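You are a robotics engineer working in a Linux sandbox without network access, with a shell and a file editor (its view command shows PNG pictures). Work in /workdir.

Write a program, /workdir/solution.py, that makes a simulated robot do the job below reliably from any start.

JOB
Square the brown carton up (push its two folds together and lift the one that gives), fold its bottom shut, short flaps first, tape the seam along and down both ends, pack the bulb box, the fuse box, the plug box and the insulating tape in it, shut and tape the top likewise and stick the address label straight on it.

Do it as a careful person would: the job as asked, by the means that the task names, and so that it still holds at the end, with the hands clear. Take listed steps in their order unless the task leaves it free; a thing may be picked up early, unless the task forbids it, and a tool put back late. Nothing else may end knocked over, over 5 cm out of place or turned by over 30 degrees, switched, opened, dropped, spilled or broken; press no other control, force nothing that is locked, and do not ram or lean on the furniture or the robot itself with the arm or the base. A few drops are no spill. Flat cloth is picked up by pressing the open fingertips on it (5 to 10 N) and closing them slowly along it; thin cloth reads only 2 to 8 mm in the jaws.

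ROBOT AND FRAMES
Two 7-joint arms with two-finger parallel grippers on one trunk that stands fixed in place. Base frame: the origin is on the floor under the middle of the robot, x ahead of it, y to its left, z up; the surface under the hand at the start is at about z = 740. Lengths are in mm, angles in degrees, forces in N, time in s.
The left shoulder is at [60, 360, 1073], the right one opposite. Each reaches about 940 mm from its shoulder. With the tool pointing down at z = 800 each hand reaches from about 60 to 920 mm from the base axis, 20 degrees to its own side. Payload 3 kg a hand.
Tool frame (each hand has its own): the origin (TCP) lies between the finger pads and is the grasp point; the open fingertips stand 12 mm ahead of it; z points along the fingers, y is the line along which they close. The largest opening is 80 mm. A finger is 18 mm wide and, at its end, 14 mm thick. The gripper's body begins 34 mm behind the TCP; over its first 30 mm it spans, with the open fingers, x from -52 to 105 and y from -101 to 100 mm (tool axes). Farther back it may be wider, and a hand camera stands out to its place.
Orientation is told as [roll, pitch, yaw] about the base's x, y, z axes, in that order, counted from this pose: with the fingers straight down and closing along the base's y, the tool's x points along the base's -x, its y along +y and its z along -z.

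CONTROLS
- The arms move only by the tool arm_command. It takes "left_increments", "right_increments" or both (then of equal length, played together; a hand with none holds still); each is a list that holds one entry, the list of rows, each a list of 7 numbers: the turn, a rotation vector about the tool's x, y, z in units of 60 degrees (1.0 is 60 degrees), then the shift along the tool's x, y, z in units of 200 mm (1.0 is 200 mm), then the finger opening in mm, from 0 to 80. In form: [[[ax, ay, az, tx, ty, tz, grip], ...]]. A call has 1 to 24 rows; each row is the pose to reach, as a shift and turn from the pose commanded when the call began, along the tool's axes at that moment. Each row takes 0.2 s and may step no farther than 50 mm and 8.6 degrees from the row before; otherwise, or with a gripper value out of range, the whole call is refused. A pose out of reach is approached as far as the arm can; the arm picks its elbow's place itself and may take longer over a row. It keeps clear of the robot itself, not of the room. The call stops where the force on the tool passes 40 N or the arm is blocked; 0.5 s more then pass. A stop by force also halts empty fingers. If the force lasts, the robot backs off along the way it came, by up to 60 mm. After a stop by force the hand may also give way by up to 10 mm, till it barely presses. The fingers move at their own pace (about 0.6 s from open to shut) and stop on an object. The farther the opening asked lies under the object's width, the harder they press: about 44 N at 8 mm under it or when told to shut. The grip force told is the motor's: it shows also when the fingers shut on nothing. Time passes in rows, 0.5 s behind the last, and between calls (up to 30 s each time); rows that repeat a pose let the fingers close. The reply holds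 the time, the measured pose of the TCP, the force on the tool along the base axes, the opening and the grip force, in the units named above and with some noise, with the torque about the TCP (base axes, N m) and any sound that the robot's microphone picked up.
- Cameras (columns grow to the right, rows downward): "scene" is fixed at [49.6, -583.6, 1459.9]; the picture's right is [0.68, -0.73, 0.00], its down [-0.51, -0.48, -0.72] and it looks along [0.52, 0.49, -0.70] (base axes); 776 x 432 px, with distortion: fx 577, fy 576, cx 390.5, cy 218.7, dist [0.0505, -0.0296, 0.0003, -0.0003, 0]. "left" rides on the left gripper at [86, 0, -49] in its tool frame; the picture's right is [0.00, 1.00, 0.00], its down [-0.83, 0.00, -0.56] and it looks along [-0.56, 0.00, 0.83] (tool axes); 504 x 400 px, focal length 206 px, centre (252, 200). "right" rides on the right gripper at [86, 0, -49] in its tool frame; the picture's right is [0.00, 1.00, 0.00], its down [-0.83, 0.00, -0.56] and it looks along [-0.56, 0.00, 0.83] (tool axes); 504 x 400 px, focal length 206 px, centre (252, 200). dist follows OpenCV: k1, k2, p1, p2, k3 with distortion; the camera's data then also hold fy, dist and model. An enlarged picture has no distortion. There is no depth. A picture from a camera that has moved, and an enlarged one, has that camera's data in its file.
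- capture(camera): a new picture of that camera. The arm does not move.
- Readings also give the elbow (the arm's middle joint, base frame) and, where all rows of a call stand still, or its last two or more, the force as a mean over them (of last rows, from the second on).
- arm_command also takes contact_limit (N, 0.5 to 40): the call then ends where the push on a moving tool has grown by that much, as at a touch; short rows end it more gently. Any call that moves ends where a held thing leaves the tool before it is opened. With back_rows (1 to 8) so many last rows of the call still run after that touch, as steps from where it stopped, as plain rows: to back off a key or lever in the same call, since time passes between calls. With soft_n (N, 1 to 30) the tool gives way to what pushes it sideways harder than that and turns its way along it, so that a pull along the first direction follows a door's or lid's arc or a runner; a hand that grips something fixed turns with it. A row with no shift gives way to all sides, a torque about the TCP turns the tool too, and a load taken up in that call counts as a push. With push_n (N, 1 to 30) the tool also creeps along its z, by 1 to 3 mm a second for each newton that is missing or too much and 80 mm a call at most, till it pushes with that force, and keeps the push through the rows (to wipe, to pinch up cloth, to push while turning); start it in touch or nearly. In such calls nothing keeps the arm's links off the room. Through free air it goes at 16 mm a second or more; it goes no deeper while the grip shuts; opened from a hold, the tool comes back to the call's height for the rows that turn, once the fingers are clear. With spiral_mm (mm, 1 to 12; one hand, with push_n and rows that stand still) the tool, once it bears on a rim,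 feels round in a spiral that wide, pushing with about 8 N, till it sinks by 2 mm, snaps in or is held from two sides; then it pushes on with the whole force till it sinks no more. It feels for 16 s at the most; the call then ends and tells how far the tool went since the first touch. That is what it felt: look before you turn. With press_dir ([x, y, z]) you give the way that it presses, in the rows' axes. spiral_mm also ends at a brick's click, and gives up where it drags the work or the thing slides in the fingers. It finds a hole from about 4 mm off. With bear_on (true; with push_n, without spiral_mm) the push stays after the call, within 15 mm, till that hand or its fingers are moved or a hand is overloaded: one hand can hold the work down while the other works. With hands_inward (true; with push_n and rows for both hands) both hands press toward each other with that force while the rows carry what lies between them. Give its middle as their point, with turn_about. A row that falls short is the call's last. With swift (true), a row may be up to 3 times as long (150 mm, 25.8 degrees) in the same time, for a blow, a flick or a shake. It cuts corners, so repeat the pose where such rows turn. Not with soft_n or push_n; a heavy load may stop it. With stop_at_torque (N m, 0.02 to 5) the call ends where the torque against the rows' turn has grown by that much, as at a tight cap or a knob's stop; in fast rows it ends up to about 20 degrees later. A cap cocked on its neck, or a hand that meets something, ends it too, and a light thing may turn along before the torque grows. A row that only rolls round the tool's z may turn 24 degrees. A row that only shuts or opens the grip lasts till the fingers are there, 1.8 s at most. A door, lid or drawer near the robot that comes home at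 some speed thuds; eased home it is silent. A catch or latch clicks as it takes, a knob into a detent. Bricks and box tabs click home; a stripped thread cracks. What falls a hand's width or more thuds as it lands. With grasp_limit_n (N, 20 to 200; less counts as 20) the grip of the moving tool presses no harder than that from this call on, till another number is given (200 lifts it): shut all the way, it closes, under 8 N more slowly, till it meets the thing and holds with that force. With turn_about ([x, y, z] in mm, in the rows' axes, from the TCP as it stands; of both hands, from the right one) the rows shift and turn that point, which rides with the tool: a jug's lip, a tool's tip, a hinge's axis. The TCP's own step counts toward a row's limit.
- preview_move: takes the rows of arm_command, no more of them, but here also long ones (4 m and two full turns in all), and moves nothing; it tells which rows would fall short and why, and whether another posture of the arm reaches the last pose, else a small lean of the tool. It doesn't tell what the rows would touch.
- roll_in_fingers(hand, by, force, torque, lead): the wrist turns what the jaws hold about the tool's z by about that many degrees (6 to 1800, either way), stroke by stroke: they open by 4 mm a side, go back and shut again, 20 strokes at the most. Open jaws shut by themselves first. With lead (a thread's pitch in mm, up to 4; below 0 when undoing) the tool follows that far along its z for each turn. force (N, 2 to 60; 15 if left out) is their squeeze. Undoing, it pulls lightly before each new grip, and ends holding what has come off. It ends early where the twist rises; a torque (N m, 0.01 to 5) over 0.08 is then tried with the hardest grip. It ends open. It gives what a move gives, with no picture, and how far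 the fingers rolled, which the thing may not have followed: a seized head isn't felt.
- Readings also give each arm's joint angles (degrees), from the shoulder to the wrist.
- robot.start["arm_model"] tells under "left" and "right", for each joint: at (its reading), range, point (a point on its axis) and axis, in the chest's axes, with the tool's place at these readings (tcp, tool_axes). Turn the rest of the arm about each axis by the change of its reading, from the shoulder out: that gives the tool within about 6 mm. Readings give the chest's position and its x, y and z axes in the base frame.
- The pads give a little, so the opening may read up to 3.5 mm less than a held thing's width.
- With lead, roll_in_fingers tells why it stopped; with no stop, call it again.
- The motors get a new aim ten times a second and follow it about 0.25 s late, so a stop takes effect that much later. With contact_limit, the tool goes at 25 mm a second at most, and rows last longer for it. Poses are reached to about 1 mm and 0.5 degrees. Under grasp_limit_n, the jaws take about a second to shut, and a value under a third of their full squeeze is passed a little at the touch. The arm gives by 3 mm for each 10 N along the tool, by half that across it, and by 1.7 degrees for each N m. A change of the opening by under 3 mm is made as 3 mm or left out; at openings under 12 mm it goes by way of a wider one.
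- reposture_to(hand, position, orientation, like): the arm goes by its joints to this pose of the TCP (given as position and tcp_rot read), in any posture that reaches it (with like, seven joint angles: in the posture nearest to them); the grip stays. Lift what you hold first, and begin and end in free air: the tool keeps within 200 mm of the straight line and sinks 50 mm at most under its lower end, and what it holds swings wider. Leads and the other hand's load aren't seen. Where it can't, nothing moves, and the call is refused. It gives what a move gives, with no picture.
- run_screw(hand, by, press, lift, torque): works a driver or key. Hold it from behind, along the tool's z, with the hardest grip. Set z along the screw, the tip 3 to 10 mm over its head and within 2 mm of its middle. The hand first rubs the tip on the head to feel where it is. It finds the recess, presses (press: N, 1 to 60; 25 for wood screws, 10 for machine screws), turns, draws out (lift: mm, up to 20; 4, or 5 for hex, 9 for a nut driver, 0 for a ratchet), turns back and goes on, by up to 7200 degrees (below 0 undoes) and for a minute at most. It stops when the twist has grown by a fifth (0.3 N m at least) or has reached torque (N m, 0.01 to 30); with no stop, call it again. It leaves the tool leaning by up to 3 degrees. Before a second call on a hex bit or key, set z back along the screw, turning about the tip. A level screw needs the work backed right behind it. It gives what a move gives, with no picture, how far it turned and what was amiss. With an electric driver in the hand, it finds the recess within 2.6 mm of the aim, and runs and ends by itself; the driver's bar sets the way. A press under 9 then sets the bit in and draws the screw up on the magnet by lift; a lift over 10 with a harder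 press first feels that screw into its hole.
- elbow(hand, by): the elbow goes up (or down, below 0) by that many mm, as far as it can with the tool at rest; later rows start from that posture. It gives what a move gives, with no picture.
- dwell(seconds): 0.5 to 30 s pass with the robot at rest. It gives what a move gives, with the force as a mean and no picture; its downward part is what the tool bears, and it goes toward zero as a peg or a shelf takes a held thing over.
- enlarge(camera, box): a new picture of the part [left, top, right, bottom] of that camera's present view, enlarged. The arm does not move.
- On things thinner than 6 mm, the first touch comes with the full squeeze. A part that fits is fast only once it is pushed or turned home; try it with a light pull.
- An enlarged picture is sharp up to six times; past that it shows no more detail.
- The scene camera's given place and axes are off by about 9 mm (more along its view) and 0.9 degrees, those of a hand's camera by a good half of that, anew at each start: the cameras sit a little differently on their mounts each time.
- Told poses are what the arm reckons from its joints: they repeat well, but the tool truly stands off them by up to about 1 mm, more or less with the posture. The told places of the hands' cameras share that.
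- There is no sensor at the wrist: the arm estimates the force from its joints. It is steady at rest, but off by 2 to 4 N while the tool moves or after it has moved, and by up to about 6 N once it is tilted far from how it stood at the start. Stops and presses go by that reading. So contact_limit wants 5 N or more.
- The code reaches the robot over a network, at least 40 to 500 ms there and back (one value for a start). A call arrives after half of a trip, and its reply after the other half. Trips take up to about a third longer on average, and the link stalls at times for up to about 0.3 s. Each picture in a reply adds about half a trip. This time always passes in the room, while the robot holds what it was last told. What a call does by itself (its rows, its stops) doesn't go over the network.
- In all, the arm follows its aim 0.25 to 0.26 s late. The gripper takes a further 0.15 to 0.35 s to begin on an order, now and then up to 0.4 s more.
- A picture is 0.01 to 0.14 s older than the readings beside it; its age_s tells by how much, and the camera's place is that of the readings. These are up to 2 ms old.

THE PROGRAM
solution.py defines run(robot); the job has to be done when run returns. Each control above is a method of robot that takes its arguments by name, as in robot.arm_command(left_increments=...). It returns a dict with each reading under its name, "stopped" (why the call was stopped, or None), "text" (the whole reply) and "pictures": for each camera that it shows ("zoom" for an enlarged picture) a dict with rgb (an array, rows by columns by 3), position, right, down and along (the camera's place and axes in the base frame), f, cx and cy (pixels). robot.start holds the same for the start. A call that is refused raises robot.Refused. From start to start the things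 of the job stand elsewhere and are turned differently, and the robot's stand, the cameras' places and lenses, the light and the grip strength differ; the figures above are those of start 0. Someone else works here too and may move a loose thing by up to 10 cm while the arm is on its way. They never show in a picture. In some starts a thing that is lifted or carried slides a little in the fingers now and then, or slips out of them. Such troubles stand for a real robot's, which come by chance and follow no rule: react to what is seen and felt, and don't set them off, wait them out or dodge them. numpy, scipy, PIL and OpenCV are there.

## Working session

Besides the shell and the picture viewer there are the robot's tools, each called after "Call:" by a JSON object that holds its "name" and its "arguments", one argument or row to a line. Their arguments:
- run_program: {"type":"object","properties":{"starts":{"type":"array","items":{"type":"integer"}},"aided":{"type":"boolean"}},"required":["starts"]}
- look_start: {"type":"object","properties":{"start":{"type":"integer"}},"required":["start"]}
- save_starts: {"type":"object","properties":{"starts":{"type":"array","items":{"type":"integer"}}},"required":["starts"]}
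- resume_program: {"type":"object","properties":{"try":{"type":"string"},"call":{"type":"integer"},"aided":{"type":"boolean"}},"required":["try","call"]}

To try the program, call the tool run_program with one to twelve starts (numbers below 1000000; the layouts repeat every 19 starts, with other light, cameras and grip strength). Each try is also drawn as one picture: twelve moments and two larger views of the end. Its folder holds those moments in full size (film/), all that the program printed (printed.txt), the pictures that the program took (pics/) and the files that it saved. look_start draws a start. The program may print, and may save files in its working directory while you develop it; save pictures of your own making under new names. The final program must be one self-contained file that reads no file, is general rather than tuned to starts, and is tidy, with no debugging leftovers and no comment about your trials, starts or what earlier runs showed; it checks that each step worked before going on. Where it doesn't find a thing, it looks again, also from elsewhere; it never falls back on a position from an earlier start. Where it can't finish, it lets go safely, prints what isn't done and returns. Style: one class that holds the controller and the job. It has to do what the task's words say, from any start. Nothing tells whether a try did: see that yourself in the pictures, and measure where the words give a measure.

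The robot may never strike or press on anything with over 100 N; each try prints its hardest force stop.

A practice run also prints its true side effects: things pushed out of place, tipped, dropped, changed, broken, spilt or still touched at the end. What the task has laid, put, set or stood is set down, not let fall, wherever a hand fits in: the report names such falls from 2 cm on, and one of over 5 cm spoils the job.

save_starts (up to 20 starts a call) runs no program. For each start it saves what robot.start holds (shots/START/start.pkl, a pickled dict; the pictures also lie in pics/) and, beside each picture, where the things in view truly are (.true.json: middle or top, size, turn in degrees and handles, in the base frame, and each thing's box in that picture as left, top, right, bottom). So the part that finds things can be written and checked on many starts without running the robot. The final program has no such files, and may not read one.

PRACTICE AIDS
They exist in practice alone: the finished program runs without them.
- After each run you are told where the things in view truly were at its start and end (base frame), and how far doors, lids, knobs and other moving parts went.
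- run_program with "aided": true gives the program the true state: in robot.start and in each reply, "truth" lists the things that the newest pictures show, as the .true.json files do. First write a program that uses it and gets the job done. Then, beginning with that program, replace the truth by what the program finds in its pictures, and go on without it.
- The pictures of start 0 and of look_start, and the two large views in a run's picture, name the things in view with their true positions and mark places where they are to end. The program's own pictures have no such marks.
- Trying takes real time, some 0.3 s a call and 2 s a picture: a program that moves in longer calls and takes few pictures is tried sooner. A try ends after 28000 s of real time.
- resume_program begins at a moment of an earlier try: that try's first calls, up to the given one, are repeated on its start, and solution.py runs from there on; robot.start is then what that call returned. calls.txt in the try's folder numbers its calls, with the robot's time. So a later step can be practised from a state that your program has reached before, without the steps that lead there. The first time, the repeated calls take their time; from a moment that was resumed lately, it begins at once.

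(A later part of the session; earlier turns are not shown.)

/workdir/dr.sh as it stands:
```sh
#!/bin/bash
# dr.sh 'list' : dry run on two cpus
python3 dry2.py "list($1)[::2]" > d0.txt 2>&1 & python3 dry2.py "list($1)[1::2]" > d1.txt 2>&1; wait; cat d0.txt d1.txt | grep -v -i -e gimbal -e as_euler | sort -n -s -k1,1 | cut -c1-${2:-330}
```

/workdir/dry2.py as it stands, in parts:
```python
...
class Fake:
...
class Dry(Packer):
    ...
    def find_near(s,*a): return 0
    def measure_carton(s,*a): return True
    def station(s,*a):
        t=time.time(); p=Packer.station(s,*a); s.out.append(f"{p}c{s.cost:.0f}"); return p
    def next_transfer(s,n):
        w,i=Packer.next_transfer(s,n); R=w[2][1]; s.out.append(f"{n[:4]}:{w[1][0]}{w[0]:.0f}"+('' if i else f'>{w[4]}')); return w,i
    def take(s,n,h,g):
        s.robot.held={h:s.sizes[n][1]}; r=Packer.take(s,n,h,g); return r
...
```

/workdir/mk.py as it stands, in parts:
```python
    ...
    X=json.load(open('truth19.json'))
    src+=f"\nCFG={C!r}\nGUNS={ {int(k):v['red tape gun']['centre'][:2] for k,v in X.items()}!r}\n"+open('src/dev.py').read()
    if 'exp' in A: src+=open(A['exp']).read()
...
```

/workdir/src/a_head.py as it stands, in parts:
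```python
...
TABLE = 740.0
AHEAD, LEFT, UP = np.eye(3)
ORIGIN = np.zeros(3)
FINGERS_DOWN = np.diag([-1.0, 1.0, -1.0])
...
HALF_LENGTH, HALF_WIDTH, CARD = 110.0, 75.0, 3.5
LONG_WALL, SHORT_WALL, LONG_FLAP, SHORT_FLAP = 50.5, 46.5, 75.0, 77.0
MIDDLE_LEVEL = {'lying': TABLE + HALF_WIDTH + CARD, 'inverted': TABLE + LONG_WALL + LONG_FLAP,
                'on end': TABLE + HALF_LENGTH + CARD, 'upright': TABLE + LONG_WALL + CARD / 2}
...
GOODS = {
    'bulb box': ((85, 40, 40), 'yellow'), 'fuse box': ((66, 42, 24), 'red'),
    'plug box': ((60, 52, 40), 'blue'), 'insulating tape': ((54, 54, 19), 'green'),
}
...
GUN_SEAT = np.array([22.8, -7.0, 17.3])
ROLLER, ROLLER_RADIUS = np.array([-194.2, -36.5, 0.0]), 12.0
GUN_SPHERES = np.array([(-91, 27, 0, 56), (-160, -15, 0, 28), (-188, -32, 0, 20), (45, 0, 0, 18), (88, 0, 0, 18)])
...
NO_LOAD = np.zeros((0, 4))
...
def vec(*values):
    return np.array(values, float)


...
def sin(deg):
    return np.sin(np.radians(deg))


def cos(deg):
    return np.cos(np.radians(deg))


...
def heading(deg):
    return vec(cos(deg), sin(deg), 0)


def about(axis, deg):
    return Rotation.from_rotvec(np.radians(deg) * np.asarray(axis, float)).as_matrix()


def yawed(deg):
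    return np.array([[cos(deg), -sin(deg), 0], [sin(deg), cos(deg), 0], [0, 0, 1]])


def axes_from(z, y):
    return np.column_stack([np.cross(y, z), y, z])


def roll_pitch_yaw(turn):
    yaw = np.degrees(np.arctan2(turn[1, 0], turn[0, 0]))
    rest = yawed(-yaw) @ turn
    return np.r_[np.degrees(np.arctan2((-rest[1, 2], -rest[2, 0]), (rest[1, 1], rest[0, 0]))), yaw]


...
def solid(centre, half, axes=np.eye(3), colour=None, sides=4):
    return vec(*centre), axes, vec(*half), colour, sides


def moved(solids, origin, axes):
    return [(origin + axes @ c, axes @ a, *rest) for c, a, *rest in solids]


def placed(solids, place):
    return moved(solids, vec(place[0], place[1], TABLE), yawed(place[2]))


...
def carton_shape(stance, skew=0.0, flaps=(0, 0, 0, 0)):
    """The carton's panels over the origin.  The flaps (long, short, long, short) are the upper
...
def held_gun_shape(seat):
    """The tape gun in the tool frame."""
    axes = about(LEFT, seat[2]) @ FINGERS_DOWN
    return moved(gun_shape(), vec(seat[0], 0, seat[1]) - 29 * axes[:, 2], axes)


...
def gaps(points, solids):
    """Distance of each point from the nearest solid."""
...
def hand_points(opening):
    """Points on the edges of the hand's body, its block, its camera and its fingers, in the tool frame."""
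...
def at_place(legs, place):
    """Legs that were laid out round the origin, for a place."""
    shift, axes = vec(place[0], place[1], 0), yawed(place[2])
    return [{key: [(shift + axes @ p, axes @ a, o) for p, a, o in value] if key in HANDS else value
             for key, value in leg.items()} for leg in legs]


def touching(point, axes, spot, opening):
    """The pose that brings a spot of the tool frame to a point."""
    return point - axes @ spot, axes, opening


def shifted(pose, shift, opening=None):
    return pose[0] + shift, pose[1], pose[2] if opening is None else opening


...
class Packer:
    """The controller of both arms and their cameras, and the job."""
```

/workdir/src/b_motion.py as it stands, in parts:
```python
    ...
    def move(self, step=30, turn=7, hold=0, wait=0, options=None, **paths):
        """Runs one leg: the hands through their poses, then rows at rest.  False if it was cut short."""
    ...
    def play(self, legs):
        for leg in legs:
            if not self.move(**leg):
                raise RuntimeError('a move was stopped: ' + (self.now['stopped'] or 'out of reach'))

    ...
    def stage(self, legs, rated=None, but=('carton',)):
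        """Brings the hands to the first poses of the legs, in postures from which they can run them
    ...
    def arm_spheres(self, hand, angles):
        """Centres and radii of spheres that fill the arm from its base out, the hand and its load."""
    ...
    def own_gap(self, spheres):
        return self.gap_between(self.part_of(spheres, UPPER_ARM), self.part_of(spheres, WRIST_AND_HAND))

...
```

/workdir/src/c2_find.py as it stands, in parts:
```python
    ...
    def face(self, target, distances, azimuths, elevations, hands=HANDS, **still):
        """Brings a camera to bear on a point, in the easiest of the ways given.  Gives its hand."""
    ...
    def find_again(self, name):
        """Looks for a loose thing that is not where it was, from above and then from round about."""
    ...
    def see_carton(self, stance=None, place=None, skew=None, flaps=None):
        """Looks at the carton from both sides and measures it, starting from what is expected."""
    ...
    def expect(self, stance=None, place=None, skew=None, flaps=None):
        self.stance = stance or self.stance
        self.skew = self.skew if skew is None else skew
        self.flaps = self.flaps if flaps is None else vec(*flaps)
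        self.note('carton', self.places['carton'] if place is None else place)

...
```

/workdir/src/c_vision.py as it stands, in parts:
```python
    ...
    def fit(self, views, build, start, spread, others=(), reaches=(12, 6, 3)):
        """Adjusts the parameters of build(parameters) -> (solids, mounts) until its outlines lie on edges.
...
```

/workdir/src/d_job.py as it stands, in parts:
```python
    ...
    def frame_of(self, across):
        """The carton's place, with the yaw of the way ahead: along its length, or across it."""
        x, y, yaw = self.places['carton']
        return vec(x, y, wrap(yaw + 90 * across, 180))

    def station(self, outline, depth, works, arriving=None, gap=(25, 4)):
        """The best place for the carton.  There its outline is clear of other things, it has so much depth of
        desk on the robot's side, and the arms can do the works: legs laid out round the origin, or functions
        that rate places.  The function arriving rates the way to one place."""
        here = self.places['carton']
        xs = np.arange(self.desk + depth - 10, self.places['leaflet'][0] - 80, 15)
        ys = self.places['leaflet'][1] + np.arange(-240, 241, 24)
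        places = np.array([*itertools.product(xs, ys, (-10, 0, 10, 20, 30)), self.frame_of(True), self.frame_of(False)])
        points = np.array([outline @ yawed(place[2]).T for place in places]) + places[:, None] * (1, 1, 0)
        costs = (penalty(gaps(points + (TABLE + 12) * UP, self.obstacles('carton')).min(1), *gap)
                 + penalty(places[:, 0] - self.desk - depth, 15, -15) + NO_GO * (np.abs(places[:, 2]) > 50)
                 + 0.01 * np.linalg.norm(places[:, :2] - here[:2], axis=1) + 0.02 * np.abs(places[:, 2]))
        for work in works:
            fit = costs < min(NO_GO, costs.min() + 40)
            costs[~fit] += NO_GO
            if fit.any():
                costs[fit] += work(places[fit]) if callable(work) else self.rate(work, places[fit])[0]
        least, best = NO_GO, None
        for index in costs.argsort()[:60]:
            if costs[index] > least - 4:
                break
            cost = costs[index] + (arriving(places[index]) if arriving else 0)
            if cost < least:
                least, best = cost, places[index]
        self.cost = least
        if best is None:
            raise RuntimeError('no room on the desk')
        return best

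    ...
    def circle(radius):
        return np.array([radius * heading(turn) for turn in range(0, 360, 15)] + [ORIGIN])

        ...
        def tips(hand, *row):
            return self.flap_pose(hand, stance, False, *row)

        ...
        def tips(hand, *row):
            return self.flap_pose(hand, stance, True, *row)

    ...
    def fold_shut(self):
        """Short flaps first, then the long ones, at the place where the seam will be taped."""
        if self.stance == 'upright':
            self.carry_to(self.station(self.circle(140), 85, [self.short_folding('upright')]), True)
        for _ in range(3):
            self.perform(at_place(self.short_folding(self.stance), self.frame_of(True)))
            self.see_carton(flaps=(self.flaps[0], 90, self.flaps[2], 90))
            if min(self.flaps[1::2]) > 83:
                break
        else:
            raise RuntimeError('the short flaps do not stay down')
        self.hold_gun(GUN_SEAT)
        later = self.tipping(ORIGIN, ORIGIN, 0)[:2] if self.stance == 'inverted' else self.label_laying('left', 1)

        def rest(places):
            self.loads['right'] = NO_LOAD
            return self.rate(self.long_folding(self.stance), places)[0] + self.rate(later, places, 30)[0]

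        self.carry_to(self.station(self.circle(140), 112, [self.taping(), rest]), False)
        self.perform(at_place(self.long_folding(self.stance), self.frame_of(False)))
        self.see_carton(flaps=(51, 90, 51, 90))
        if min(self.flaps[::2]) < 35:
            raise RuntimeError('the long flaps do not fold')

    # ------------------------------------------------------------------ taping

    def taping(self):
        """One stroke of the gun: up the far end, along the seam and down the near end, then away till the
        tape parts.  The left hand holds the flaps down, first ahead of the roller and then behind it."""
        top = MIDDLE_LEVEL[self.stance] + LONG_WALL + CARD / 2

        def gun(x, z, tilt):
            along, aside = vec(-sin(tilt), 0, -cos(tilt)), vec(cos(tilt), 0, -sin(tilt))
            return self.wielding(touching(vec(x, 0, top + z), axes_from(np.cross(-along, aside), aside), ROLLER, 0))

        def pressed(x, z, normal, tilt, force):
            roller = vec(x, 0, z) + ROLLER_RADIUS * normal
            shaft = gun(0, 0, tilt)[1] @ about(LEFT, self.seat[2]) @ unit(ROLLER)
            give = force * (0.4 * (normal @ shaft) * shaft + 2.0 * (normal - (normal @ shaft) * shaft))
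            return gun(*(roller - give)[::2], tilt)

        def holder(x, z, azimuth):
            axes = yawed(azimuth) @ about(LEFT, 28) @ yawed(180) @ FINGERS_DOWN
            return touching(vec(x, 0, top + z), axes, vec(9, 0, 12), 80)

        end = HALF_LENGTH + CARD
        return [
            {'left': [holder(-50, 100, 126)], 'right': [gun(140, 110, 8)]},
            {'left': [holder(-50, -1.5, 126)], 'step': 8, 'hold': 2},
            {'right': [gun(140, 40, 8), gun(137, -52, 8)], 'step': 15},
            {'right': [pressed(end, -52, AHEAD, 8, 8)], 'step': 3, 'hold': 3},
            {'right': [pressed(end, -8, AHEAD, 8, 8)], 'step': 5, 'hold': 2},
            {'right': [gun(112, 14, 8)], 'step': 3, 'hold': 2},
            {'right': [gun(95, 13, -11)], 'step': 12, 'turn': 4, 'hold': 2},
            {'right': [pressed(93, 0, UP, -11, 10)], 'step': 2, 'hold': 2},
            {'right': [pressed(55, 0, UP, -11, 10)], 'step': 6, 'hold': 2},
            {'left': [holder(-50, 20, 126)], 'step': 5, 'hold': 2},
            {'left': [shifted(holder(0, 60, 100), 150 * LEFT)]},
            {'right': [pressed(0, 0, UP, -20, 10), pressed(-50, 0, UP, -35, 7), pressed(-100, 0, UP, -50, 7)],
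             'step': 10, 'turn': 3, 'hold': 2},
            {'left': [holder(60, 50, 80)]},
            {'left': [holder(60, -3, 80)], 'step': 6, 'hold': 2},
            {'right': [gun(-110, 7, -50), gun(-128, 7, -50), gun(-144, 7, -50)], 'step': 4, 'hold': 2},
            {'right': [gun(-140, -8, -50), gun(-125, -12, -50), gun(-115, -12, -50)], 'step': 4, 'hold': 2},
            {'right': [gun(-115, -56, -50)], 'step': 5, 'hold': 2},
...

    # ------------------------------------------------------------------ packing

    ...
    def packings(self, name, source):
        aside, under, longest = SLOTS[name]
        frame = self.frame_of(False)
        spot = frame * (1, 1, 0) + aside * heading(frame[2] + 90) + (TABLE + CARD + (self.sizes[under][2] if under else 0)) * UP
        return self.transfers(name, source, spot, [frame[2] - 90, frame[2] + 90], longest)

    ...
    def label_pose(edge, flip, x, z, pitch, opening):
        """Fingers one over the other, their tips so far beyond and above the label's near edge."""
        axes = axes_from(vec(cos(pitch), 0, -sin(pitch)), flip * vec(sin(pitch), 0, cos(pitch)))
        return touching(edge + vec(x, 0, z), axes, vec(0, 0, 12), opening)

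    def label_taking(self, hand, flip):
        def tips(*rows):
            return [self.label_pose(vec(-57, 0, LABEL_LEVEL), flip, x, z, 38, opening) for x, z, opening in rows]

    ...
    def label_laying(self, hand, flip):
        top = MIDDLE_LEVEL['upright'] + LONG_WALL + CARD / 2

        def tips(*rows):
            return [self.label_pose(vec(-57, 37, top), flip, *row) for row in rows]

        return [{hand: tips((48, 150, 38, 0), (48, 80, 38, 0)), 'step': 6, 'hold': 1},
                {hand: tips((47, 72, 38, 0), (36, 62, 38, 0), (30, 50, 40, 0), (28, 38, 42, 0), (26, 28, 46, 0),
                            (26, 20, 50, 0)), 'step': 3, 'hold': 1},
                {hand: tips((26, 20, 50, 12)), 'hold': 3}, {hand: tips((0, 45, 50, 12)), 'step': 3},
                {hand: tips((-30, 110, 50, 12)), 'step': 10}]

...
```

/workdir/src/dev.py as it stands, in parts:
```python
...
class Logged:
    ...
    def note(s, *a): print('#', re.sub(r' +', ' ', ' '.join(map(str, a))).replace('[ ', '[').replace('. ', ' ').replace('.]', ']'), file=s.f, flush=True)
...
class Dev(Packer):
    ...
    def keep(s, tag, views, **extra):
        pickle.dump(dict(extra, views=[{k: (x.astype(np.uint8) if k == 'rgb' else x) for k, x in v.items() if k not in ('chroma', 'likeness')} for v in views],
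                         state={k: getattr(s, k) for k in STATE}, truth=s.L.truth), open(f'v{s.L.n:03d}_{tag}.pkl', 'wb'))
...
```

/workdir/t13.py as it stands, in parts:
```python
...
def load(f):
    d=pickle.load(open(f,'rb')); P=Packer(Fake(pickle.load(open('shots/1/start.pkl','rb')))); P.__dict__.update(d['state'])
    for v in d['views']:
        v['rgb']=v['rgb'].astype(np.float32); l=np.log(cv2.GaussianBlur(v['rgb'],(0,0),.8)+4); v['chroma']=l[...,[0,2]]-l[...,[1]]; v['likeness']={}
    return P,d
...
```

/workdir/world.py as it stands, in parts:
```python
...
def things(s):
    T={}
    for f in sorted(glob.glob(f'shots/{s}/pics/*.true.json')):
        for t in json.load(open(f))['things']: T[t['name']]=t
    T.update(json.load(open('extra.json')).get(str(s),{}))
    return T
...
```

```bash
cd /workdir; python3 - <<'E'
s=open('src/d_job.py').read()
a=s.index("    # ------------------------------------------------------------------ taping"); b=s.index("    # ------------------------------------------------------------------ packing")
new='''    # ------------------------------------------------------------------ taping

    def top(self):
        return MIDDLE_LEVEL[self.stance] + LONG_WALL + CARD / 2

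    def wielding(self, pose):
        """The hand's pose that gives the held gun a pose."""
        return touching(pose[0], pose[1] @ about(LEFT, -self.seat[2]), vec(self.seat[0], 0, self.seat[1]), pose[2])

    def hold_gun(self, seat):
        self.seat = seat
        self.loads['right'] = np.column_stack([GUN_SPHERES[:, :3] @ about(LEFT, -seat[2]) + (seat[0], 0, seat[1]),
                                               GUN_SPHERES[:, 3]])

    def rolling(self, x, z, tilt, pry=0):
        """The pose that has the roller so far beyond and above the middle of the carton's top.  With pry the
        hand turns on against the grip, which then presses the roller to a wall like a spring."""
        along, aside = vec(-sin(tilt), 0, -cos(tilt)), vec(cos(tilt), 0, -sin(tilt))
        position, axes, opening = self.wielding(
            touching(vec(x, 0, self.top() + z), axes_from(np.cross(-along, aside), aside), ROLLER, 0))
        return position, axes @ yawed(pry), opening

    def holding_down(self, x, z, azimuth):
        """One fingertip on each long flap, with the hand leaning toward an azimuth."""
        axes = yawed(azimuth) @ about(LEFT, 28) @ yawed(180) @ FINGERS_DOWN
        return touching(vec(x, 0, self.top() + z), axes, vec(9, 0, 12), 80)

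    def taping_up(self, pry):
        """The roller goes up the far end and over the edge, while the left hand holds the flaps down."""
        gun, holder, wall = self.rolling, self.holding_down, HALF_LENGTH + CARD + ROLLER_RADIUS
        return [{'left': [holder(-50, 100, 126)], 'right': [gun(140, 110, -6)]},
                {'left': [holder(-50, 40, 126)]}, {'left': [holder(-50, -4, 126)], 'step': 8, 'hold': 2},
                {'right': [gun(140, 40, -6), gun(136, -44, -6)], 'step': 15},
                {'right': [gun(wall, -44, -6), gun(wall, -44, -6, pry)], 'step': 4, 'turn': 2, 'hold': 3},
                {'right': [gun(wall, -7, -6, pry)], 'step': 3, 'hold': 2},
                {'right': [gun(wall, -7, -6), gun(wall + 5, -7, -6)], 'step': 4, 'turn': 3},
                {'right': [gun(wall + 5, 24, -8), gun(96, 24, -11)], 'step': 8, 'hold': 1}]

    def taping_on(self, level, pry):
        """The roller goes along the seam and down the near end, then away till the tape parts.  The left
        hand steps over it and holds the carton behind it."""
        gun, holder, wall = self.rolling, self.holding_down, -HALF_LENGTH - CARD - ROLLER_RADIUS
        return [{'right': [gun(96, level, -11), gun(50, level, -11)], 'step': 5, 'hold': 2},
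                {'left': [holder(-50, 20, 126)], 'step': 6},
                {'left': [shifted(holder(0, 60, 100), 150 * LEFT)]},
                {'right': [gun(-104, level, -11)], 'step': 7, 'hold': 2},
                {'right': [gun(-104, level + 12, -11), gun(-125, 26, -35)], 'step': 8},
                {'left': [holder(60, 50, 80)]}, {'left': [holder(60, -4, 80)], 'step': 6, 'hold': 2},
                {'right': [gun(wall - 12, 22, -72), gun(wall - 12, -8, -72)], 'step': 10, 'turn': 4},
                {'right': [gun(wall, -8, -72), gun(wall, -8, -72, -pry)], 'step': 3, 'turn': 2, 'hold': 3},
                {'right': [gun(wall, -43, -72, -pry)], 'step': 3, 'hold': 2},
                {'right': [gun(wall - 20, -40, -72, -pry), gun(wall - 45, -35, -60), gun(-210, -35, -30),
                           gun(-250, -35, 0)], 'step': 10, 'turn': 4, 'hold': 1},
                {'right': [gun(-250, 100, 0)], 'step': 25},
                {'left': [holder(60, 130, 80)], 'step': 15}]

    def taping(self, pry=13):
        return self.taping_up(pry) + self.taping_on(ROLLER_RADIUS, pry)

    def over_gun(self, height, opening, back=0):
        x, y, yaw = self.places['tape gun']
        return self.wielding((vec(x, y, TABLE + 29 + height) - back * heading(yaw), yawed(yaw) @ FINGERS_DOWN, opening))

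    def take_gun(self):
        """Takes the gun by its handle, right behind the roll."""
        self.seat = GUN_SEAT
        for _ in range(4):
            self.stage([{'right': [self.over_gun(height, 60, 14) for height in (150, 0, 220)]}], but=('tape gun', 'carton'))
            off = self.find_near('right', 'tape gun')
            if off is not None and off < 10:
                self.play([{'right': [self.over_gun(150, 44, 14), self.over_gun(40, 44, 14)]}])
                if self.move(right=[self.over_gun(0, 44, 14)], step=8, options={'contact_limit': 12}):
                    self.play([{'right': [self.over_gun(0, 30, 14)], 'hold': 2},
                               {'right': [self.over_gun(0, 30)], 'step': 3, 'hold': 2},
                               {'right': [self.over_gun(0, 0)], 'hold': 5, 'options': {'grasp_limit_n': 200}}])
                    if abs(self.opening('right') - 22) < 2.5 and self.move(right=[self.over_gun(40, 0)], step=8):
                        self.play([{'right': [self.over_gun(220, 0)], 'step': 25}])
                        del self.things['tape gun']
                        return self.hold_gun(GUN_SEAT)
                self.play([{'right': [shifted(self.aim['right'], 0, 44)], 'hold': 3},
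                           {'right': [self.over_gun(150, 44, 14)], 'step': 20}])
            self.find_again('tape gun')
        raise RuntimeError('cannot take the tape gun')

    def see_gun(self):
        """Measures with the left camera how the hanging gun lies in the jaws.  False if it isn't seen."""
        position, axes = self.pose('right')

        def build(seat):
            return moved(held_gun_shape(seat), position, axes), None

        ahead = np.degrees(np.arctan2(axes[1, 1], axes[0, 1]))
        self.face(position - 40 * UP, (300, 360), ahead + vec(-30, -15, 0), (0, 15, 30), ['left'],
                  right=[self.aim['right']])
        views = [self.look('left', build(self.seat)[0], 40)]
        fits = [self.fit(views, build, self.seat + (slid, 0, turned), (12, 5, 8), (), (14, 9, 5, 3))
                for slid in (0, -15) for turned in (0, -10, 10)]
        seat, seen, good = max(fits, key=lambda fit: fit[2].sum())
        self.quality = good.sum() / (seen.sum() + 10)
        if self.quality < 0.4:
            return False
        self.hold_gun(seat)
        return True

    def return_gun(self):
        self.stage([{'right': [self.over_gun(220, 0), self.over_gun(100, 0)]}])
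        self.play([{'right': [self.over_gun(45, 0)]}])
        self.move(right=[self.over_gun(0, 0)], step=4, hold=2, options={'contact_limit': 12, 'grasp_limit_n': 200})
        self.loads['right'] = NO_LOAD
        down = self.aim['right']
        self.play([{'right': [shifted(down, 0, 34)], 'hold': 3},
                   {'right': [shifted(down, -8 * heading(self.places['tape gun'][2]), 44)], 'step': 4},
                   {'right': [self.over_gun(150, 44, 14)], 'step': 20}])
        self.note('tape gun', self.places['tape gun'])
        if self.find_near('right', 'tape gun') is None:
            self.find_again('tape gun')

    def feel_down(self, hand, poses, force):
        """Steps down through the poses till the hand bears on something with the force.  Gives that pose's number."""
        start = self.now[hand + '_force'][2]
        for number, pose in enumerate(poses):
            self.play([{hand: [pose], 'step': 2, 'hold': 2}])
            if self.now[hand + '_force'][2] - start > force:
                return number
        raise RuntimeError('nothing is felt under the hand')

    def stroke(self, pry):
        """Draws one length of tape."""
        frame = self.frame_of(False)
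        self.stage(at_place(self.taping(pry), frame))
        self.see_gun()
        self.stage(at_place(self.taping(pry), frame))
        self.move(right=[self.aim['right']], options={'grasp_limit_n': 28})
        self.play(at_place(self.taping_up(pry), frame))
        levels = np.arange(19, 2, -1.5)
        poses = at_place([{'right': [self.rolling(96, level, -11) for level in levels]}], frame)[0]['right']
        self.play(at_place(self.taping_on(levels[self.feel_down('right', poses, 8.5)], pry), frame))

    def tape_seen(self, end):
        """How far the tape runs down one end of the carton, and what share of that half of the seam it covers."""
        frame = self.frame_of(False) + (0, 0, 90 - 90 * end)
        origin, axes = vec(frame[0], frame[1], self.top()), yawed(frame[2])
        corner = origin + axes @ vec(HALF_LENGTH + CARD, 0, 0)
        hand = self.face(corner - 10 * UP, (230, 280), frame[2] + 180 + vec(-60, -30, 0, 30, 60), (45, 55))
        view = self.look(hand, [solid(corner - 10 * UP, ORIGIN)], 110)
        self.keep('tape', [view], origin=origin, axes=axes)
        return 50, 1

    def tape(self):
        for pry in (13, 18, 22):
            self.take_gun()
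            self.stroke(pry)
            self.expect(flaps=(90, 90, 90, 90))
            self.return_gun()
            self.see_carton()
            if all(tail > 32 and share > 0.9 for tail, share in map(self.tape_seen, (1, -1))):
                return
        raise RuntimeError('the tape does not stick')

'''
s=s[:a]+new+s[b:]
s=s.replace("self.station(self.circle(140), 112, [self.taping(), rest])","self.station(self.circle(140), 112, [self.taping(), rest], turns=(10, 20, 30, 40, 50))")
s=s.replace("arriving=None, gap=(25, 4)):","arriving=None, gap=(25, 4), turns=(-10, 0, 10, 20, 30)):").replace("itertools.product(xs, ys, (-10, 0, 10, 20, 30))","itertools.product(xs, ys, turns)").replace("(np.abs(places[:, 2]) > 50)","(np.abs(places[:, 2]) > 55)")
s=s.replace("        top = MIDDLE_LEVEL['upright'] + LONG_WALL + CARD / 2\n\n        def tips(*rows):\n            return [self.label_pose(vec(-57, 37, top)","        def tips(*rows):\n            return [self.label_pose(vec(-57, 37, self.top())")
open('src/d_job.py','w').write(s)
s=open('src/dev.py').read()
s=s.replace("    def station(s,","""    def see_gun(s):
        look = s.look
        def keeping(*a):
            v = look(*a); s.keep('gun', [v], pose=s.pose('right'), seat=s.seat); return v
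        s.look = keeping; r = Packer.see_gun(s); del s.look
        t = s.L.truth.get('red tape gun'); p, a = s.pose('right'); tr = None
        if t and t['n'] == s.L.n:
            c, h = (vec(*t['centre']) - p) @ a, (vec(*t['handles'][0]) - p) @ a
            piv = np.degrees(np.arctan2(c[2] - h[2], h[0] - c[0])); o = c - about(LEFT, piv) @ vec(-55, 18, 0); tr = vec(o[0], o[2], piv)
        s.log('gun', r, s.seat, 'true', tr, 'q%.2f' % s.quality); return r
    def feel_down(s, *a):
        r = Packer.feel_down(s, *a); s.log('felt', r); return r
    def station(s,""")
open('src/dev.py','w').write(s)
s=open('dry2.py').read()
s=s.replace("    def measure_carton(s,*a): return True","    def measure_carton(s,*a): return True\n    def keep(s,*a,**k): pass\n    def feel_down(s,h,p,f): s.play([{h:[p[3]]}]); return 3\n    def fit(s,v,b,st,*a): return s.seat,np.ones(3)*99,np.ones(3)*99\n    def take_gun(s):\n        s.robot.held={'right':22}; Packer.take_gun(s); s.robot.held={}")
s=s.replace("    def station(s,*a):\n        t=time.time(); p=Packer.station(s,*a)","    def station(s,*a,**k):\n        t=time.time(); p=Packer.station(s,*a,**k)")
open('dry2.py','w').write(s)
E
time ./dr.sh '[1,2,8,15]' 900
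```

```text
1 |fint |squc [ 437 -279 0]c14 drag[-46 -24 0] [ 437 -279 0]c5 |stau [ 422 -279 10]c8 |folb [ 449 -231 40]c10 |tapb |turo [ 527 -231 30]c12 [ 582 -255 0]c11 |pacp bulb:r3 fuse:r3 plug:r4 insu:r4 |folt [ 582 -255 0]c1 [ 539 -231 30]c8 |tapt |labl calls 475 t988 cpu64 []
2 |fint |squc [ 551 -173 37]c7 |stau [ 422 -210 20]c10 |folb [ 464 -210 40]c10 |tapb |turo [ 542 -282 0]c10 [ 597 -186 0]c10 |pacp bulb:r4 fuse:r4 plug:l6 insu:r4 |folt [ 597 -186 0]c1 [ 554 -162 30]c7 |tapt |labl calls 473 t984 cpu60 []
8 |fint |squc [ 502 -228 0]c14 drag[-36 -5 -13] [ 502 -228 0]c6 |stau [ 472 -276 10]c10 |folb [ 514 -228 30]c10 |tapb |turo [ 532 -300 0]c10 [ 602 -228 0]c10 |pacp bulb:r3 fuse:r3 plug:r13 insu:r4 |folt [ 562 -204 0]c1 [ 559 -156 30]c7 |tapt |labl calls 467 t975 cpu65 []
15 |fint |squc [ 402 -277 10]c14 drag[-34 -22 3] [ 402 -277 10]c6 |stau [ 387 -325 20]c7 |folb [ 444 -229 40]c11 |tapb |turo [ 507 -253 30]c15 [ 547 -349 -10]c14 |pacp bulb:r3 fuse:r3 plug:r5 insu:r3 |folt [ 477 -325 0]c2 [ 519 -253 30]c9 |tapt |labl calls 490 t1011 cpu74 []
real	2m14.129s
user	4m9.303s
sys	0m8.539s
```

```bash
cd /workdir; tail -8 runs/064_start15/log.txt | cut -c1-420; echo; grep -n '^#' runs/064_start2/log.txt | tail -14 | cut -c1-200; grep -v '^#' runs/064_start2/log.txt | grep -i 'contact' | tail -8 | cut -c1-300; ls runs/064_start2/pics | tail -12 | tr '\n' ' '
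```

```text
237 arm_com t494   |l [503 -152 971] [-55 55 30] F[2 2 1] T[0.21 -0.19 -0.14] w80.1 g0 q[-85 -39 120 119 125 72 23] |r [587 -298 971] [55 55 30] F[0 1 0] T[-0.24 -0.04 0.05] w80.1 g0 q[-5 45 0 75 30 125 -3]
238 arm_com t496   |l [515 -170 971] [-54 55 30] F[-10 19 3] T[0.56 0.02 -0.7] w80.1 g0 q[-88 -42 121 114 124 73 26] |r [578 -282 972] [53 55 28] F[10 -17 -1] T[-0.7 -0.3 0.46] w80.1 g1 q[-4 43 0 79 29 122 -3]
239 arm_com t502   |l [411 -220 925] [-54 -31 30] F[-8 16 2] T[0.69 0.36 0.52] w80.1 g0 q[-49 -75 109 110 136 15 -8] |r [474 -332 927] [53 -31 30] F[8 -14 0] T[-0.68 -0.19 -0.53] w80.1 g0 q[-15 8 -2 138 53 77 -97]
240 arm_com t502   |l [409 -221 912] [-54 -35 30] F[-7 16 2] T[0.64 0.35 0.47] w80.1 g0 q[-49 -79 109 108 138 13 -9] |r [472 -332 915] [53 -35 30] F[8 -14 1] T[-0.67 -0.19 -0.53] w80.1 g0 q[-15 10 -2 139 56 76 -102]
241 arm_com t506   |l [388 -233 852] [-54 -35 30] F[-6 15 2] T[0.77 0.21 0.41] w80.1 g0 q[-49 -85 113 103 144 10 -8] |r [451 -344 855] [53 -35 30] F[7 -16 1] T[-0.49 -0.38 -0.46] w80.1 g0 q[-16 17 -2 140 56 73 -110]
242 arm_com t508   |l [378 -217 853] [-55 -35 30] F[2 -1 2] T[0.33 -0.06 0.2] w80.1 g0 q[-49 -78 115 106 161 8 -31] |r [458 -358 853] [55 -35 30] F[-2 0 -1] T[-0.1 0.12 -0.27] w80.1 g0 q[-17 20 -3 136 54 76 -110]
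243 arm_com t509   |l [376 -217 855] [-55 -35 30] F[2 0 1] T[0.25 -0.07 0.1] w80.1 g0 q[-49 -78 114 106 161 8 -31] |r [453 -373 869] [55 -35 30] F[-2 0 -1] T[0.01 0.06 -0.19] w80.1 g0 q[-19 18 -4 137 52 78 -109] >>left hand out of reach, approached as far as the arm can: row 1 (row 1: the arm would meet the robot's body; short by 20.0 mm and 0.0 degrees)
# FAIL RuntimeError('a move was stopped: out of reach') turn_over:1207/perform:390/play:333

165:# near tape gun 1.2564404582229622 [448.4 -487.9 15 ] err [2.3 2.6 -1 ] q0.62
211:# near tape gun 0.6241813434497522 [446.8 -487.6 14.4] err [1.3 2 -0.6] q0.59
218:# carton inverted True [528.1 -208.5 -157.4] moved [3 4 2.3] err [0.1 -0.5 -0.4] skew 2.1 [93 85 82 82] q0.68 W88/92/88 F90/90/90/91 z866.0 tilt90
219:# PHASE 5 turning it over
220:# station [540 -258.7 0 ] cost 11
241:# carton on end True [538.8 -260.8 179.4] moved [-1.2 -2.1 -0.6] err [0.8 -1.8 -89.6] skew -2.3 [-0 2 3 0] q0.56 W88/92/- F1/-/1/0 z853.0 tilt88
242:# station [595 -162.7 0 ] cost 10
262:# carton upright True [582.6 -163.8 -1.8] moved [-12.4 -1.1 -1.8] err [0.1 0.7 0.2] skew -2.6 [0 3 1 2] q0.80 W88/92/88 F1/1/1/2 z792.0 tilt90
263:# PHASE 6 packing
275:# carton upright True [583.7 -164.3 -1.7] moved [1 -0.5 0.1] err [1.2 -0.3 0.3] skew -2.3 [-50 3 -50 1] q0.83 W88/92/- F-51/1/-52/2 z792.0 tilt90
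282:# near bulb box 1.0369534438445858 [365.5 138.3 -1.1] err [-0.5 -0.7 -0.1] q0.68
297:# near fuse box 1.295776503274889 [395.4 217.9 35.1] err [1.4 -0.1 0.1] q0.37
313:# near plug box 4.299967268154867 [492.9 234.7 2 ] err [-2.1 -1.3 -4 ] q0.39
323:# FAIL RuntimeError('the plug box does not go down') pack:1519/set_down:1504
259 arm_com t524 {'contact_limit': 9}  |r [334 139 776] [0 5 179] F[2 0 0] T[-0.1 0.16 0.18] w60.2 g0 q[32 37 28 120 -44 30 -86]
266 arm_com t541 {'contact_limit': 9} STOP stopped in row 20 (right hand): the force on the tool changed by as much as was asked; the commanded pose now lies on the row's line, as far along as the tool got |r [584 -162 788] [0 6 88] F[0 1 2] T[-0.37 -0.13 -0.01] w38.7 g18 q[16 31 5 122 -16 31 -54] >
273 arm_com t554 {'contact_limit': 9}  |r [395 218 760] [0 5 125] F[2 1 2] T[-0.08 0.11 -0.05] w79.7 g0 q[44 50 19 94 -29 44 -46]
279 arm_com t571 {'contact_limit': 9}  |r [583 -196 805] [0 5 88] F[1 0 4] T[-0.43 0.11 -0.01] w64.6 g18 q[12 27 6 125 -15 30 -58]
288 arm_com t587 {'contact_limit': 9}  |l [493 242 776] [0 0 -88] F[0 0 0] T[0.31 0.22 0.04] w80.0 g0 q[12 21 2 145 -3 13 -70]
295 arm_com t605 {'contact_limit': 9} STOP stopped in row 15 (left hand): the force on the tool changed by as much as was asked; the commanded pose now lies on the row's line, as far along as the tool got |l [586 -112 830] [0 0 -92] F[1 1 1] T[0.13 0.17 0.03] w58.9 g20 q[33 46 11 88 -10 47 -44] >>st
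276_zoom.json 276_zoom.png 287_zoom.json 287_zoom.png 288_zoom.json 288_zoom.png 295_zoom.json 295_zoom.png 310_zoom.json 310_zoom.png 326_zoom.json 326_zoom.png 
```

View /workdir/runs/064_start2/film.png

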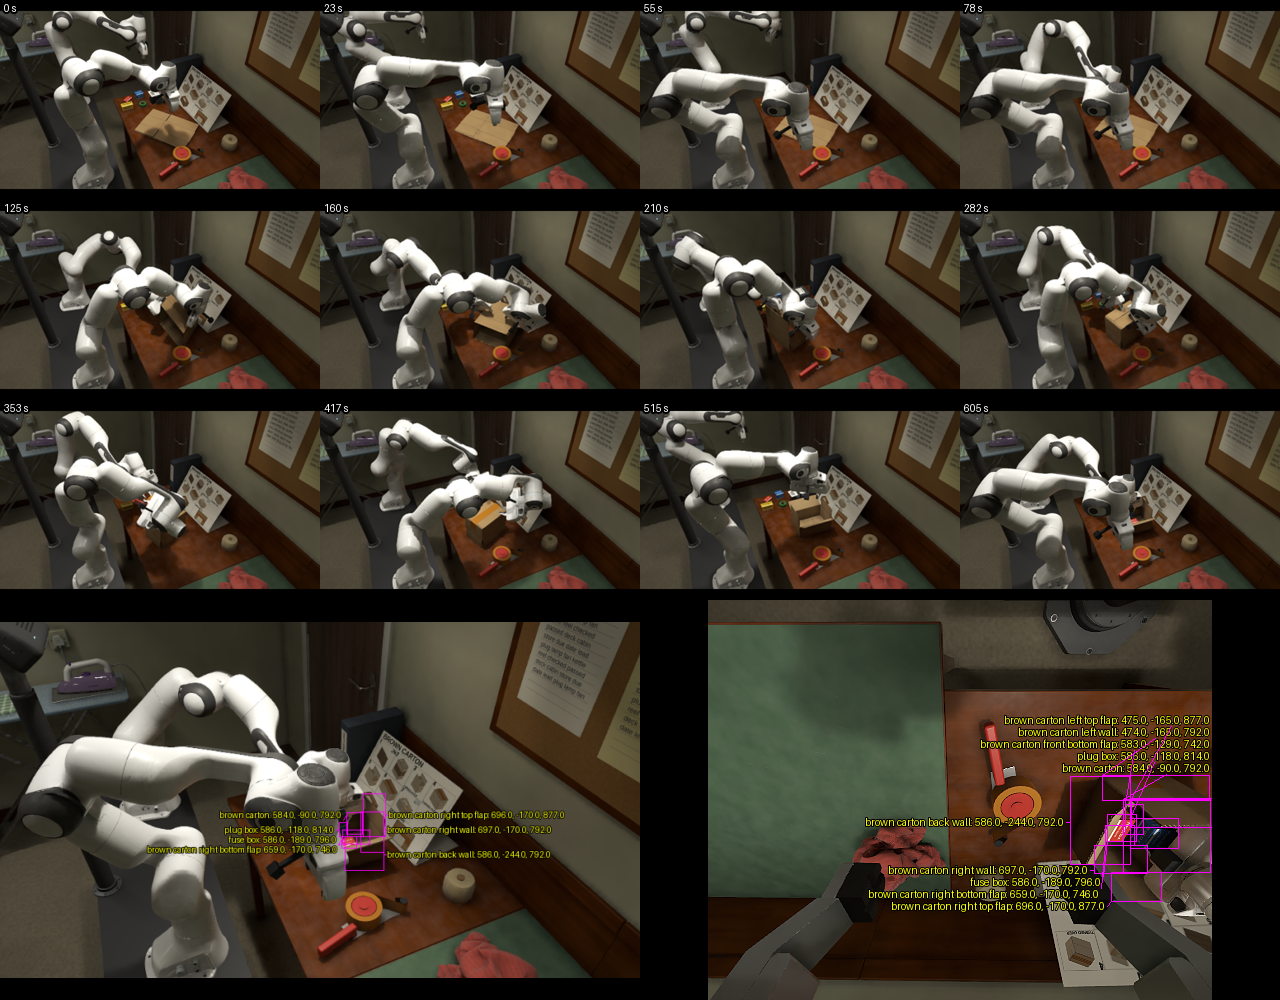

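```bash
cd /workdir; cat > t14.py <<'E'
from dry2 import *
np.set_printoptions(precision=1)
F=Fake(pickle.load(open('shots/2/start.pkl','rb'))); P=F.P=Dry(F); P.out=[]
n,st=pickle.load(open('runs/064_start2/state6.pkl','rb')); P.__dict__.update(st); P.expect(None,vec(583.7,-164.3,-1.7),-2.3,(-50,3,-50,1))
for name in GOODS:
  for w in P.packings(name,P.places[name])[:3]:
    r=w[3]; pts=r[0]+hand_points(r[2])@r[1].T
    g=[gaps(pts+UP*np.arange(0,100,3.)[:,None,None],placed(carton_shape('upright',0,(a,3,a,1)),P.places['carton'])).min() for a in (-50,-60,-70,-78,-90)]
    print(name,round(w[0]),w[1],r[0],roll_pitch_yaw(r[1]@FINGERS_DOWN),r[2],np.array(g))
E
python3 t14.py; sed -n '/^292 /,/^295 /p' runs/064_start2/log.txt | cut -c1-170; cat pk.py | head -40
```

```text
bulb box 11 right [ 583.7 -162.8  779.5] [ 0.   5.  88.3] 60 [-1.3 -1.7 -1.7 -1.2 -1.4]
bulb box 11 right [ 582.8 -193.3  779.5] [-0.  25.  88.3] 60 [-0.9  2.   2.   2.   2. ]
bulb box 12 right [ 583.7 -162.8  779.5] [  0.    5.  -91.7] 60 [-1.2 -1.3 -0.9 -1.7 -1.4]
fuse box 11 right [ 582.8 -196.3  803.5] [ 0.   5.  88.3] 80 [-1.3 -0.9 -1.6  2.   2. ]
fuse box 11 right [ 582.8 -196.3  803.5] [ 0.   5.  88.3] 62 [-1.3 -0.9 -1.6  2.   2. ]
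fuse box 11 right [ 582.8 -196.3  803.5] [ 0.   5.  88.3] 62 [-1.3 -0.9 -1.6  2.   2. ]
plug box 11 left [ 585.2 -112.3  779.5] [ -0.   -0.  -91.7] 80 [-1.7 -1.2 -1.7 -1.6 -1. ]
plug box 12 left [ 585.2 -112.3  779.5] [ -0.   -0.  -91.7] 80 [-1.7 -1.2 -1.7 -1.6 -1. ]
plug box 13 right [ 585.2 -112.3  779.5] [ -0.   -0.  -91.7] 80 [-1.7 -1.2 -1.7 -1.6 -1. ]
insulating tape 12 right [ 584.9 -122.3  801.5] [ -0.   15.  -91.7] 74 [-1.1 -1.5  2.   2.   2. ]
insulating tape 12 right [ 584.9 -122.3  801.5] [ -0.   15.  -91.7] 74 [-1.1 -1.5  2.   2.   2. ]
insulating tape 13 left [ 584.9 -122.3  801.5] [ -0.   15.  -91.7] 74 [-1.1 -1.5  2.   2.   2. ]
292 repostu t596   |l [586 9 989] [0 1 -92] F[1 1 1] T[-0.03 0.4 -0.09] w60.2 g18 q[25 19 10 105 -5 56 -54]
293 repostu t598   |l [586 -112 975] [0 0 -92] F[1 0 -1] T[0.19 0.19 0.05] w59.8 g18 q[32 34 12 86 -8 62 -46]
294 arm_com t600   |l [585 -112 930] [0 0 -92] F[2 -1 0] T[-0.04 0.34 0.15] w59.8 g18 q[33 37 12 87 -9 57 -45]
295 arm_com t605 {'contact_limit': 9} STOP stopped in row 15 (left hand): the force on the tool changed by as much as was asked; the commanded pose now lies on the row's 
def hook_pose(C,ex,sg,half,phi,r,b,gap=0):
    n=-sg*ex; p=np.radians(phi); bb=np.radians(b)
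    d=n*np.sin(p)+UP*np.cos(p); o=-n*np.cos(p)+UP*np.sin(p)
    z=n*np.sin(bb)-UP*np.cos(bb); y=n*np.cos(bb)+UP*np.sin(bb); k=1 if sg>0 else -1
    return C+sg*ex*half+d*r-o*(1.75+gap)-z*12-y*40,frame(z,y*k),80
def pitched(yaw,p): return rpy(0,0,yaw)@rot([0,1,0],p)
def pack(s,L,name,yaw,off,p,w,Cc,a,c,zb):
    """yaw: tool yaw at the grasp; off: TCP from the item's centre along tool x; c: item centre left of the carton's middle; zb: level of its bottom"""
    t=L.truth[name]; h=t['size'][2]; X=-D(yaw); R=pitched(yaw,p); up=h-4
    P=V(*t['centre'][:2],740+up)+X*off
    must(s.go(right=(V(500,-100,990),rpy(0,0,10))))
    must(s.go(right=[(V(*P[:2],980),R,min(80,w+25)),(P+UP*40,R)])); must(s.go(step=10,right=(P,R))); must(s.go(hold=5,right=(P,R,0),kw=dict(grasp_limit_n=20)))
    must(s.go(step=30,right=(V(*P[:2],990),R)))
    must(s.go(right=(V(500,-100,990),pitched(10,p))))
    R=pitched(a-90,p); Q=Cc+D(a+90)*(c+off); Q[2]=zb+up
    must(s.go(right=(V(*Q[:2],990),R)))
    must(s.go(step=10,right=(Q+UP*2,R),hold=2,kw=dict(contact_limit=8))); peek(s,'scene',name)
    must(s.go(hold=3,right=(Q+UP*2,R,min(80,w+14)))); must(s.go(step=20,right=(V(*Q[:2],990),R))); peek(s)
    L.note(L.truth[name]['centre'],L.truth[name]['yaw'],L.truth[name]['tilt'])
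```

```bash
cd /workdir; cat > t12.py <<'E'
from dry2 import *
F=Fake(pickle.load(open('shots/15/start.pkl','rb'))); P=Packer(F)
for l,r in (([-49,-85,113,103,144,10,-8],[-16,17,-2,140,56,73,-110]),([-49,-78,115,106,161,8,-31],[-17,20,-3,136,54,76,-110])):
    a,b=P.arm_spheres('left',vec(*l)),P.arm_spheres('right',vec(*r))
    d=np.linalg.norm(a[0][:,None]-b[0],axis=-1)-a[1][:,None]-b[1]; print('LR',d.min(1)[:19],d.argmin(1)[:19]); print('own',P.own_gap(a),P.own_gap(b)); print(a[0][:18].T)
E
python3 t12.py; grep -h "would meet" runs/0*/log.txt | cut -c1-330 | tail -8
```

```text
LR [546. 514. 454. 557. 401. 327. 284. 251. 157.  89.  82. 161. 119. 149. 157. 146. 138. 122.  62.] [ 3  3  3  3  3  3  3  3  3  3  3  3 36  0 36 38  3  3 38]
own 293.75321445331025 244.80311787526193
[[  60.   60.  117.    2.  -43. -147. -109.  -74.    3.   96.  177.  137.  371.  271.  287.  294.  256.  218.]
 [ 360.  360.  310.  410.  241.  122.   80.   61.  -15. -100. -172.  -86. -189. -242. -218. -169. -140. -110.]
 [ 833.  953. 1073. 1073. 1087. 1101. 1023. 1114. 1015.  961.  915.  883.  909.  835.  864.  918.  945.  972.]]
LR [547. 515. 454. 558. 404. 334. 283. 259. 157.  80.  66. 137. 165. 155. 193. 174. 149. 137. 111.] [ 3  3  3  3  3  3  3  3  3  3  3  3 36  0  0  3  3  3 38]
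own 295.4839710258926 256.69887001680434
[[  60.   60.  117.    2.  -42. -143. -113.  -69.    1.   93.  171.  111.  360.  262.  277.  283.  245.  207.]
 [ 360.  360.  310.  410.  243.  127.   79.   65.  -12.  -95. -167. -100. -164. -217. -193. -144. -115.  -85.]
 [ 833.  953. 1073. 1073. 1106. 1139. 1060. 1149. 1046.  987.  937.  897.  904.  830.  858.  913.  939.  965.]]
27 arm_com t77.0   |r [430.0 -213.7 894.3] [0.1 0.0 96.8] F[0.2 -1.6 1.8] T[0.22 0.07 -0.06] w40.0 g0 q[21 -5 0 156 0 29 -75] >>right hand out of reach, approached as far as the arm can: row 1 (row 1: the arm would meet the other arm; short by 10.0 mm and 0.0 degrees)
28 arm_com t79.8   |r [427.7 -201.2 876.8] [0.1 0.0 96.8] F[-0.6 -0.5 1.3] T[0.04 0.01 -0.02] w40.0 g0 q[88 -5 -67 155 -11 26 -65] >>right hand out of reach, approached as far as the arm can: row 3 (row 3: the arm would meet the other arm; short by 9.0 mm and 0.0 degrees)
39 arm_com t101.4   |r [427.7 -199.5 877.0] [0.1 0.0 96.8] F[-1.0 -0.8 1.3] T[0.14 0.08 -0.11] w40.0 g0 q[90 -6 -69 155 -12 27 -64] >>right hand out of reach, approached as far as the arm can: row 5 (row 5: the arm would meet the other arm; short by 9.0 mm and 0.0 degrees)
40 arm_com t102.3   |r [427.3 -199.8 875.7] [0.1 0.0 96.8] F[-1.3 -1.1 2.7] T[0.1 0.0 -0.05] w40.0 g0 q[91 -5 -69 155 -12 26 -64] >>right hand out of reach, approached as far as the arm can: row 1 (row 1: the arm would meet the other arm; short by 9.0 mm and 0.0 degrees)
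1 arm_com t101.2   |r [441.0 -296.4 982.1] [0.1 44.8 90.0] F[0.3 0.4 3.0] T[0.38 0.14 -0.22] w0.0 g20 q[24 -7 1 144 -41 72 -40] >>right hand out of reach, approached as far as the arm can: row 14 (row 14: the arm would meet the other arm; short by 30.0 mm and 0.0 degrees) / stops so far: 3, the hardest at 48 N
22 arm_com t358.6   |l [454.1 -228.1 1030.1] [-0.9 -24.9 -31.8] F[0.3 1.1 -0.5] T[-0.11 0.07 0.05] w79.8 g0 q[40 21 18 104 -28 35 44] >>left hand out of reach, approached as far as the arm can: row 9 (row 9: the arm would meet the other arm; short by 35.0 mm and 5.0 degrees) / stops so far: 3, the hardest at 48 N
70 arm_com t122   |l [338 -142 805] [0 4 -90] F[0 0 -2] T[0.0 0.07 -0.04] w11.7 g0 q[36 34 25 118 -26 38 -11] |r [336 -371 780] [0 4 90] F[-1 -1 1] T[0.18 0.07 -0.16] w12.5 g0 q[113 -15 -134 166 -83 15 -29] >>right hand out of reach, approached as far as the arm can: row 1 (row 1: the arm would meet the robot's body; short by 29
243 arm_com t509   |l [376 -217 855] [-55 -35 30] F[2 0 1] T[0.25 -0.07 0.1] w80.1 g0 q[-49 -78 114 106 161 8 -31] |r [453 -373 869] [55 -35 30] F[-2 0 -1] T[0.01 0.06 -0.19] w80.1 g0 q[-19 18 -4 137 52 78 -109] >>left hand out of reach, approached as far as the arm can: row 1 (row 1: the arm would meet the robot's body; short b
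```

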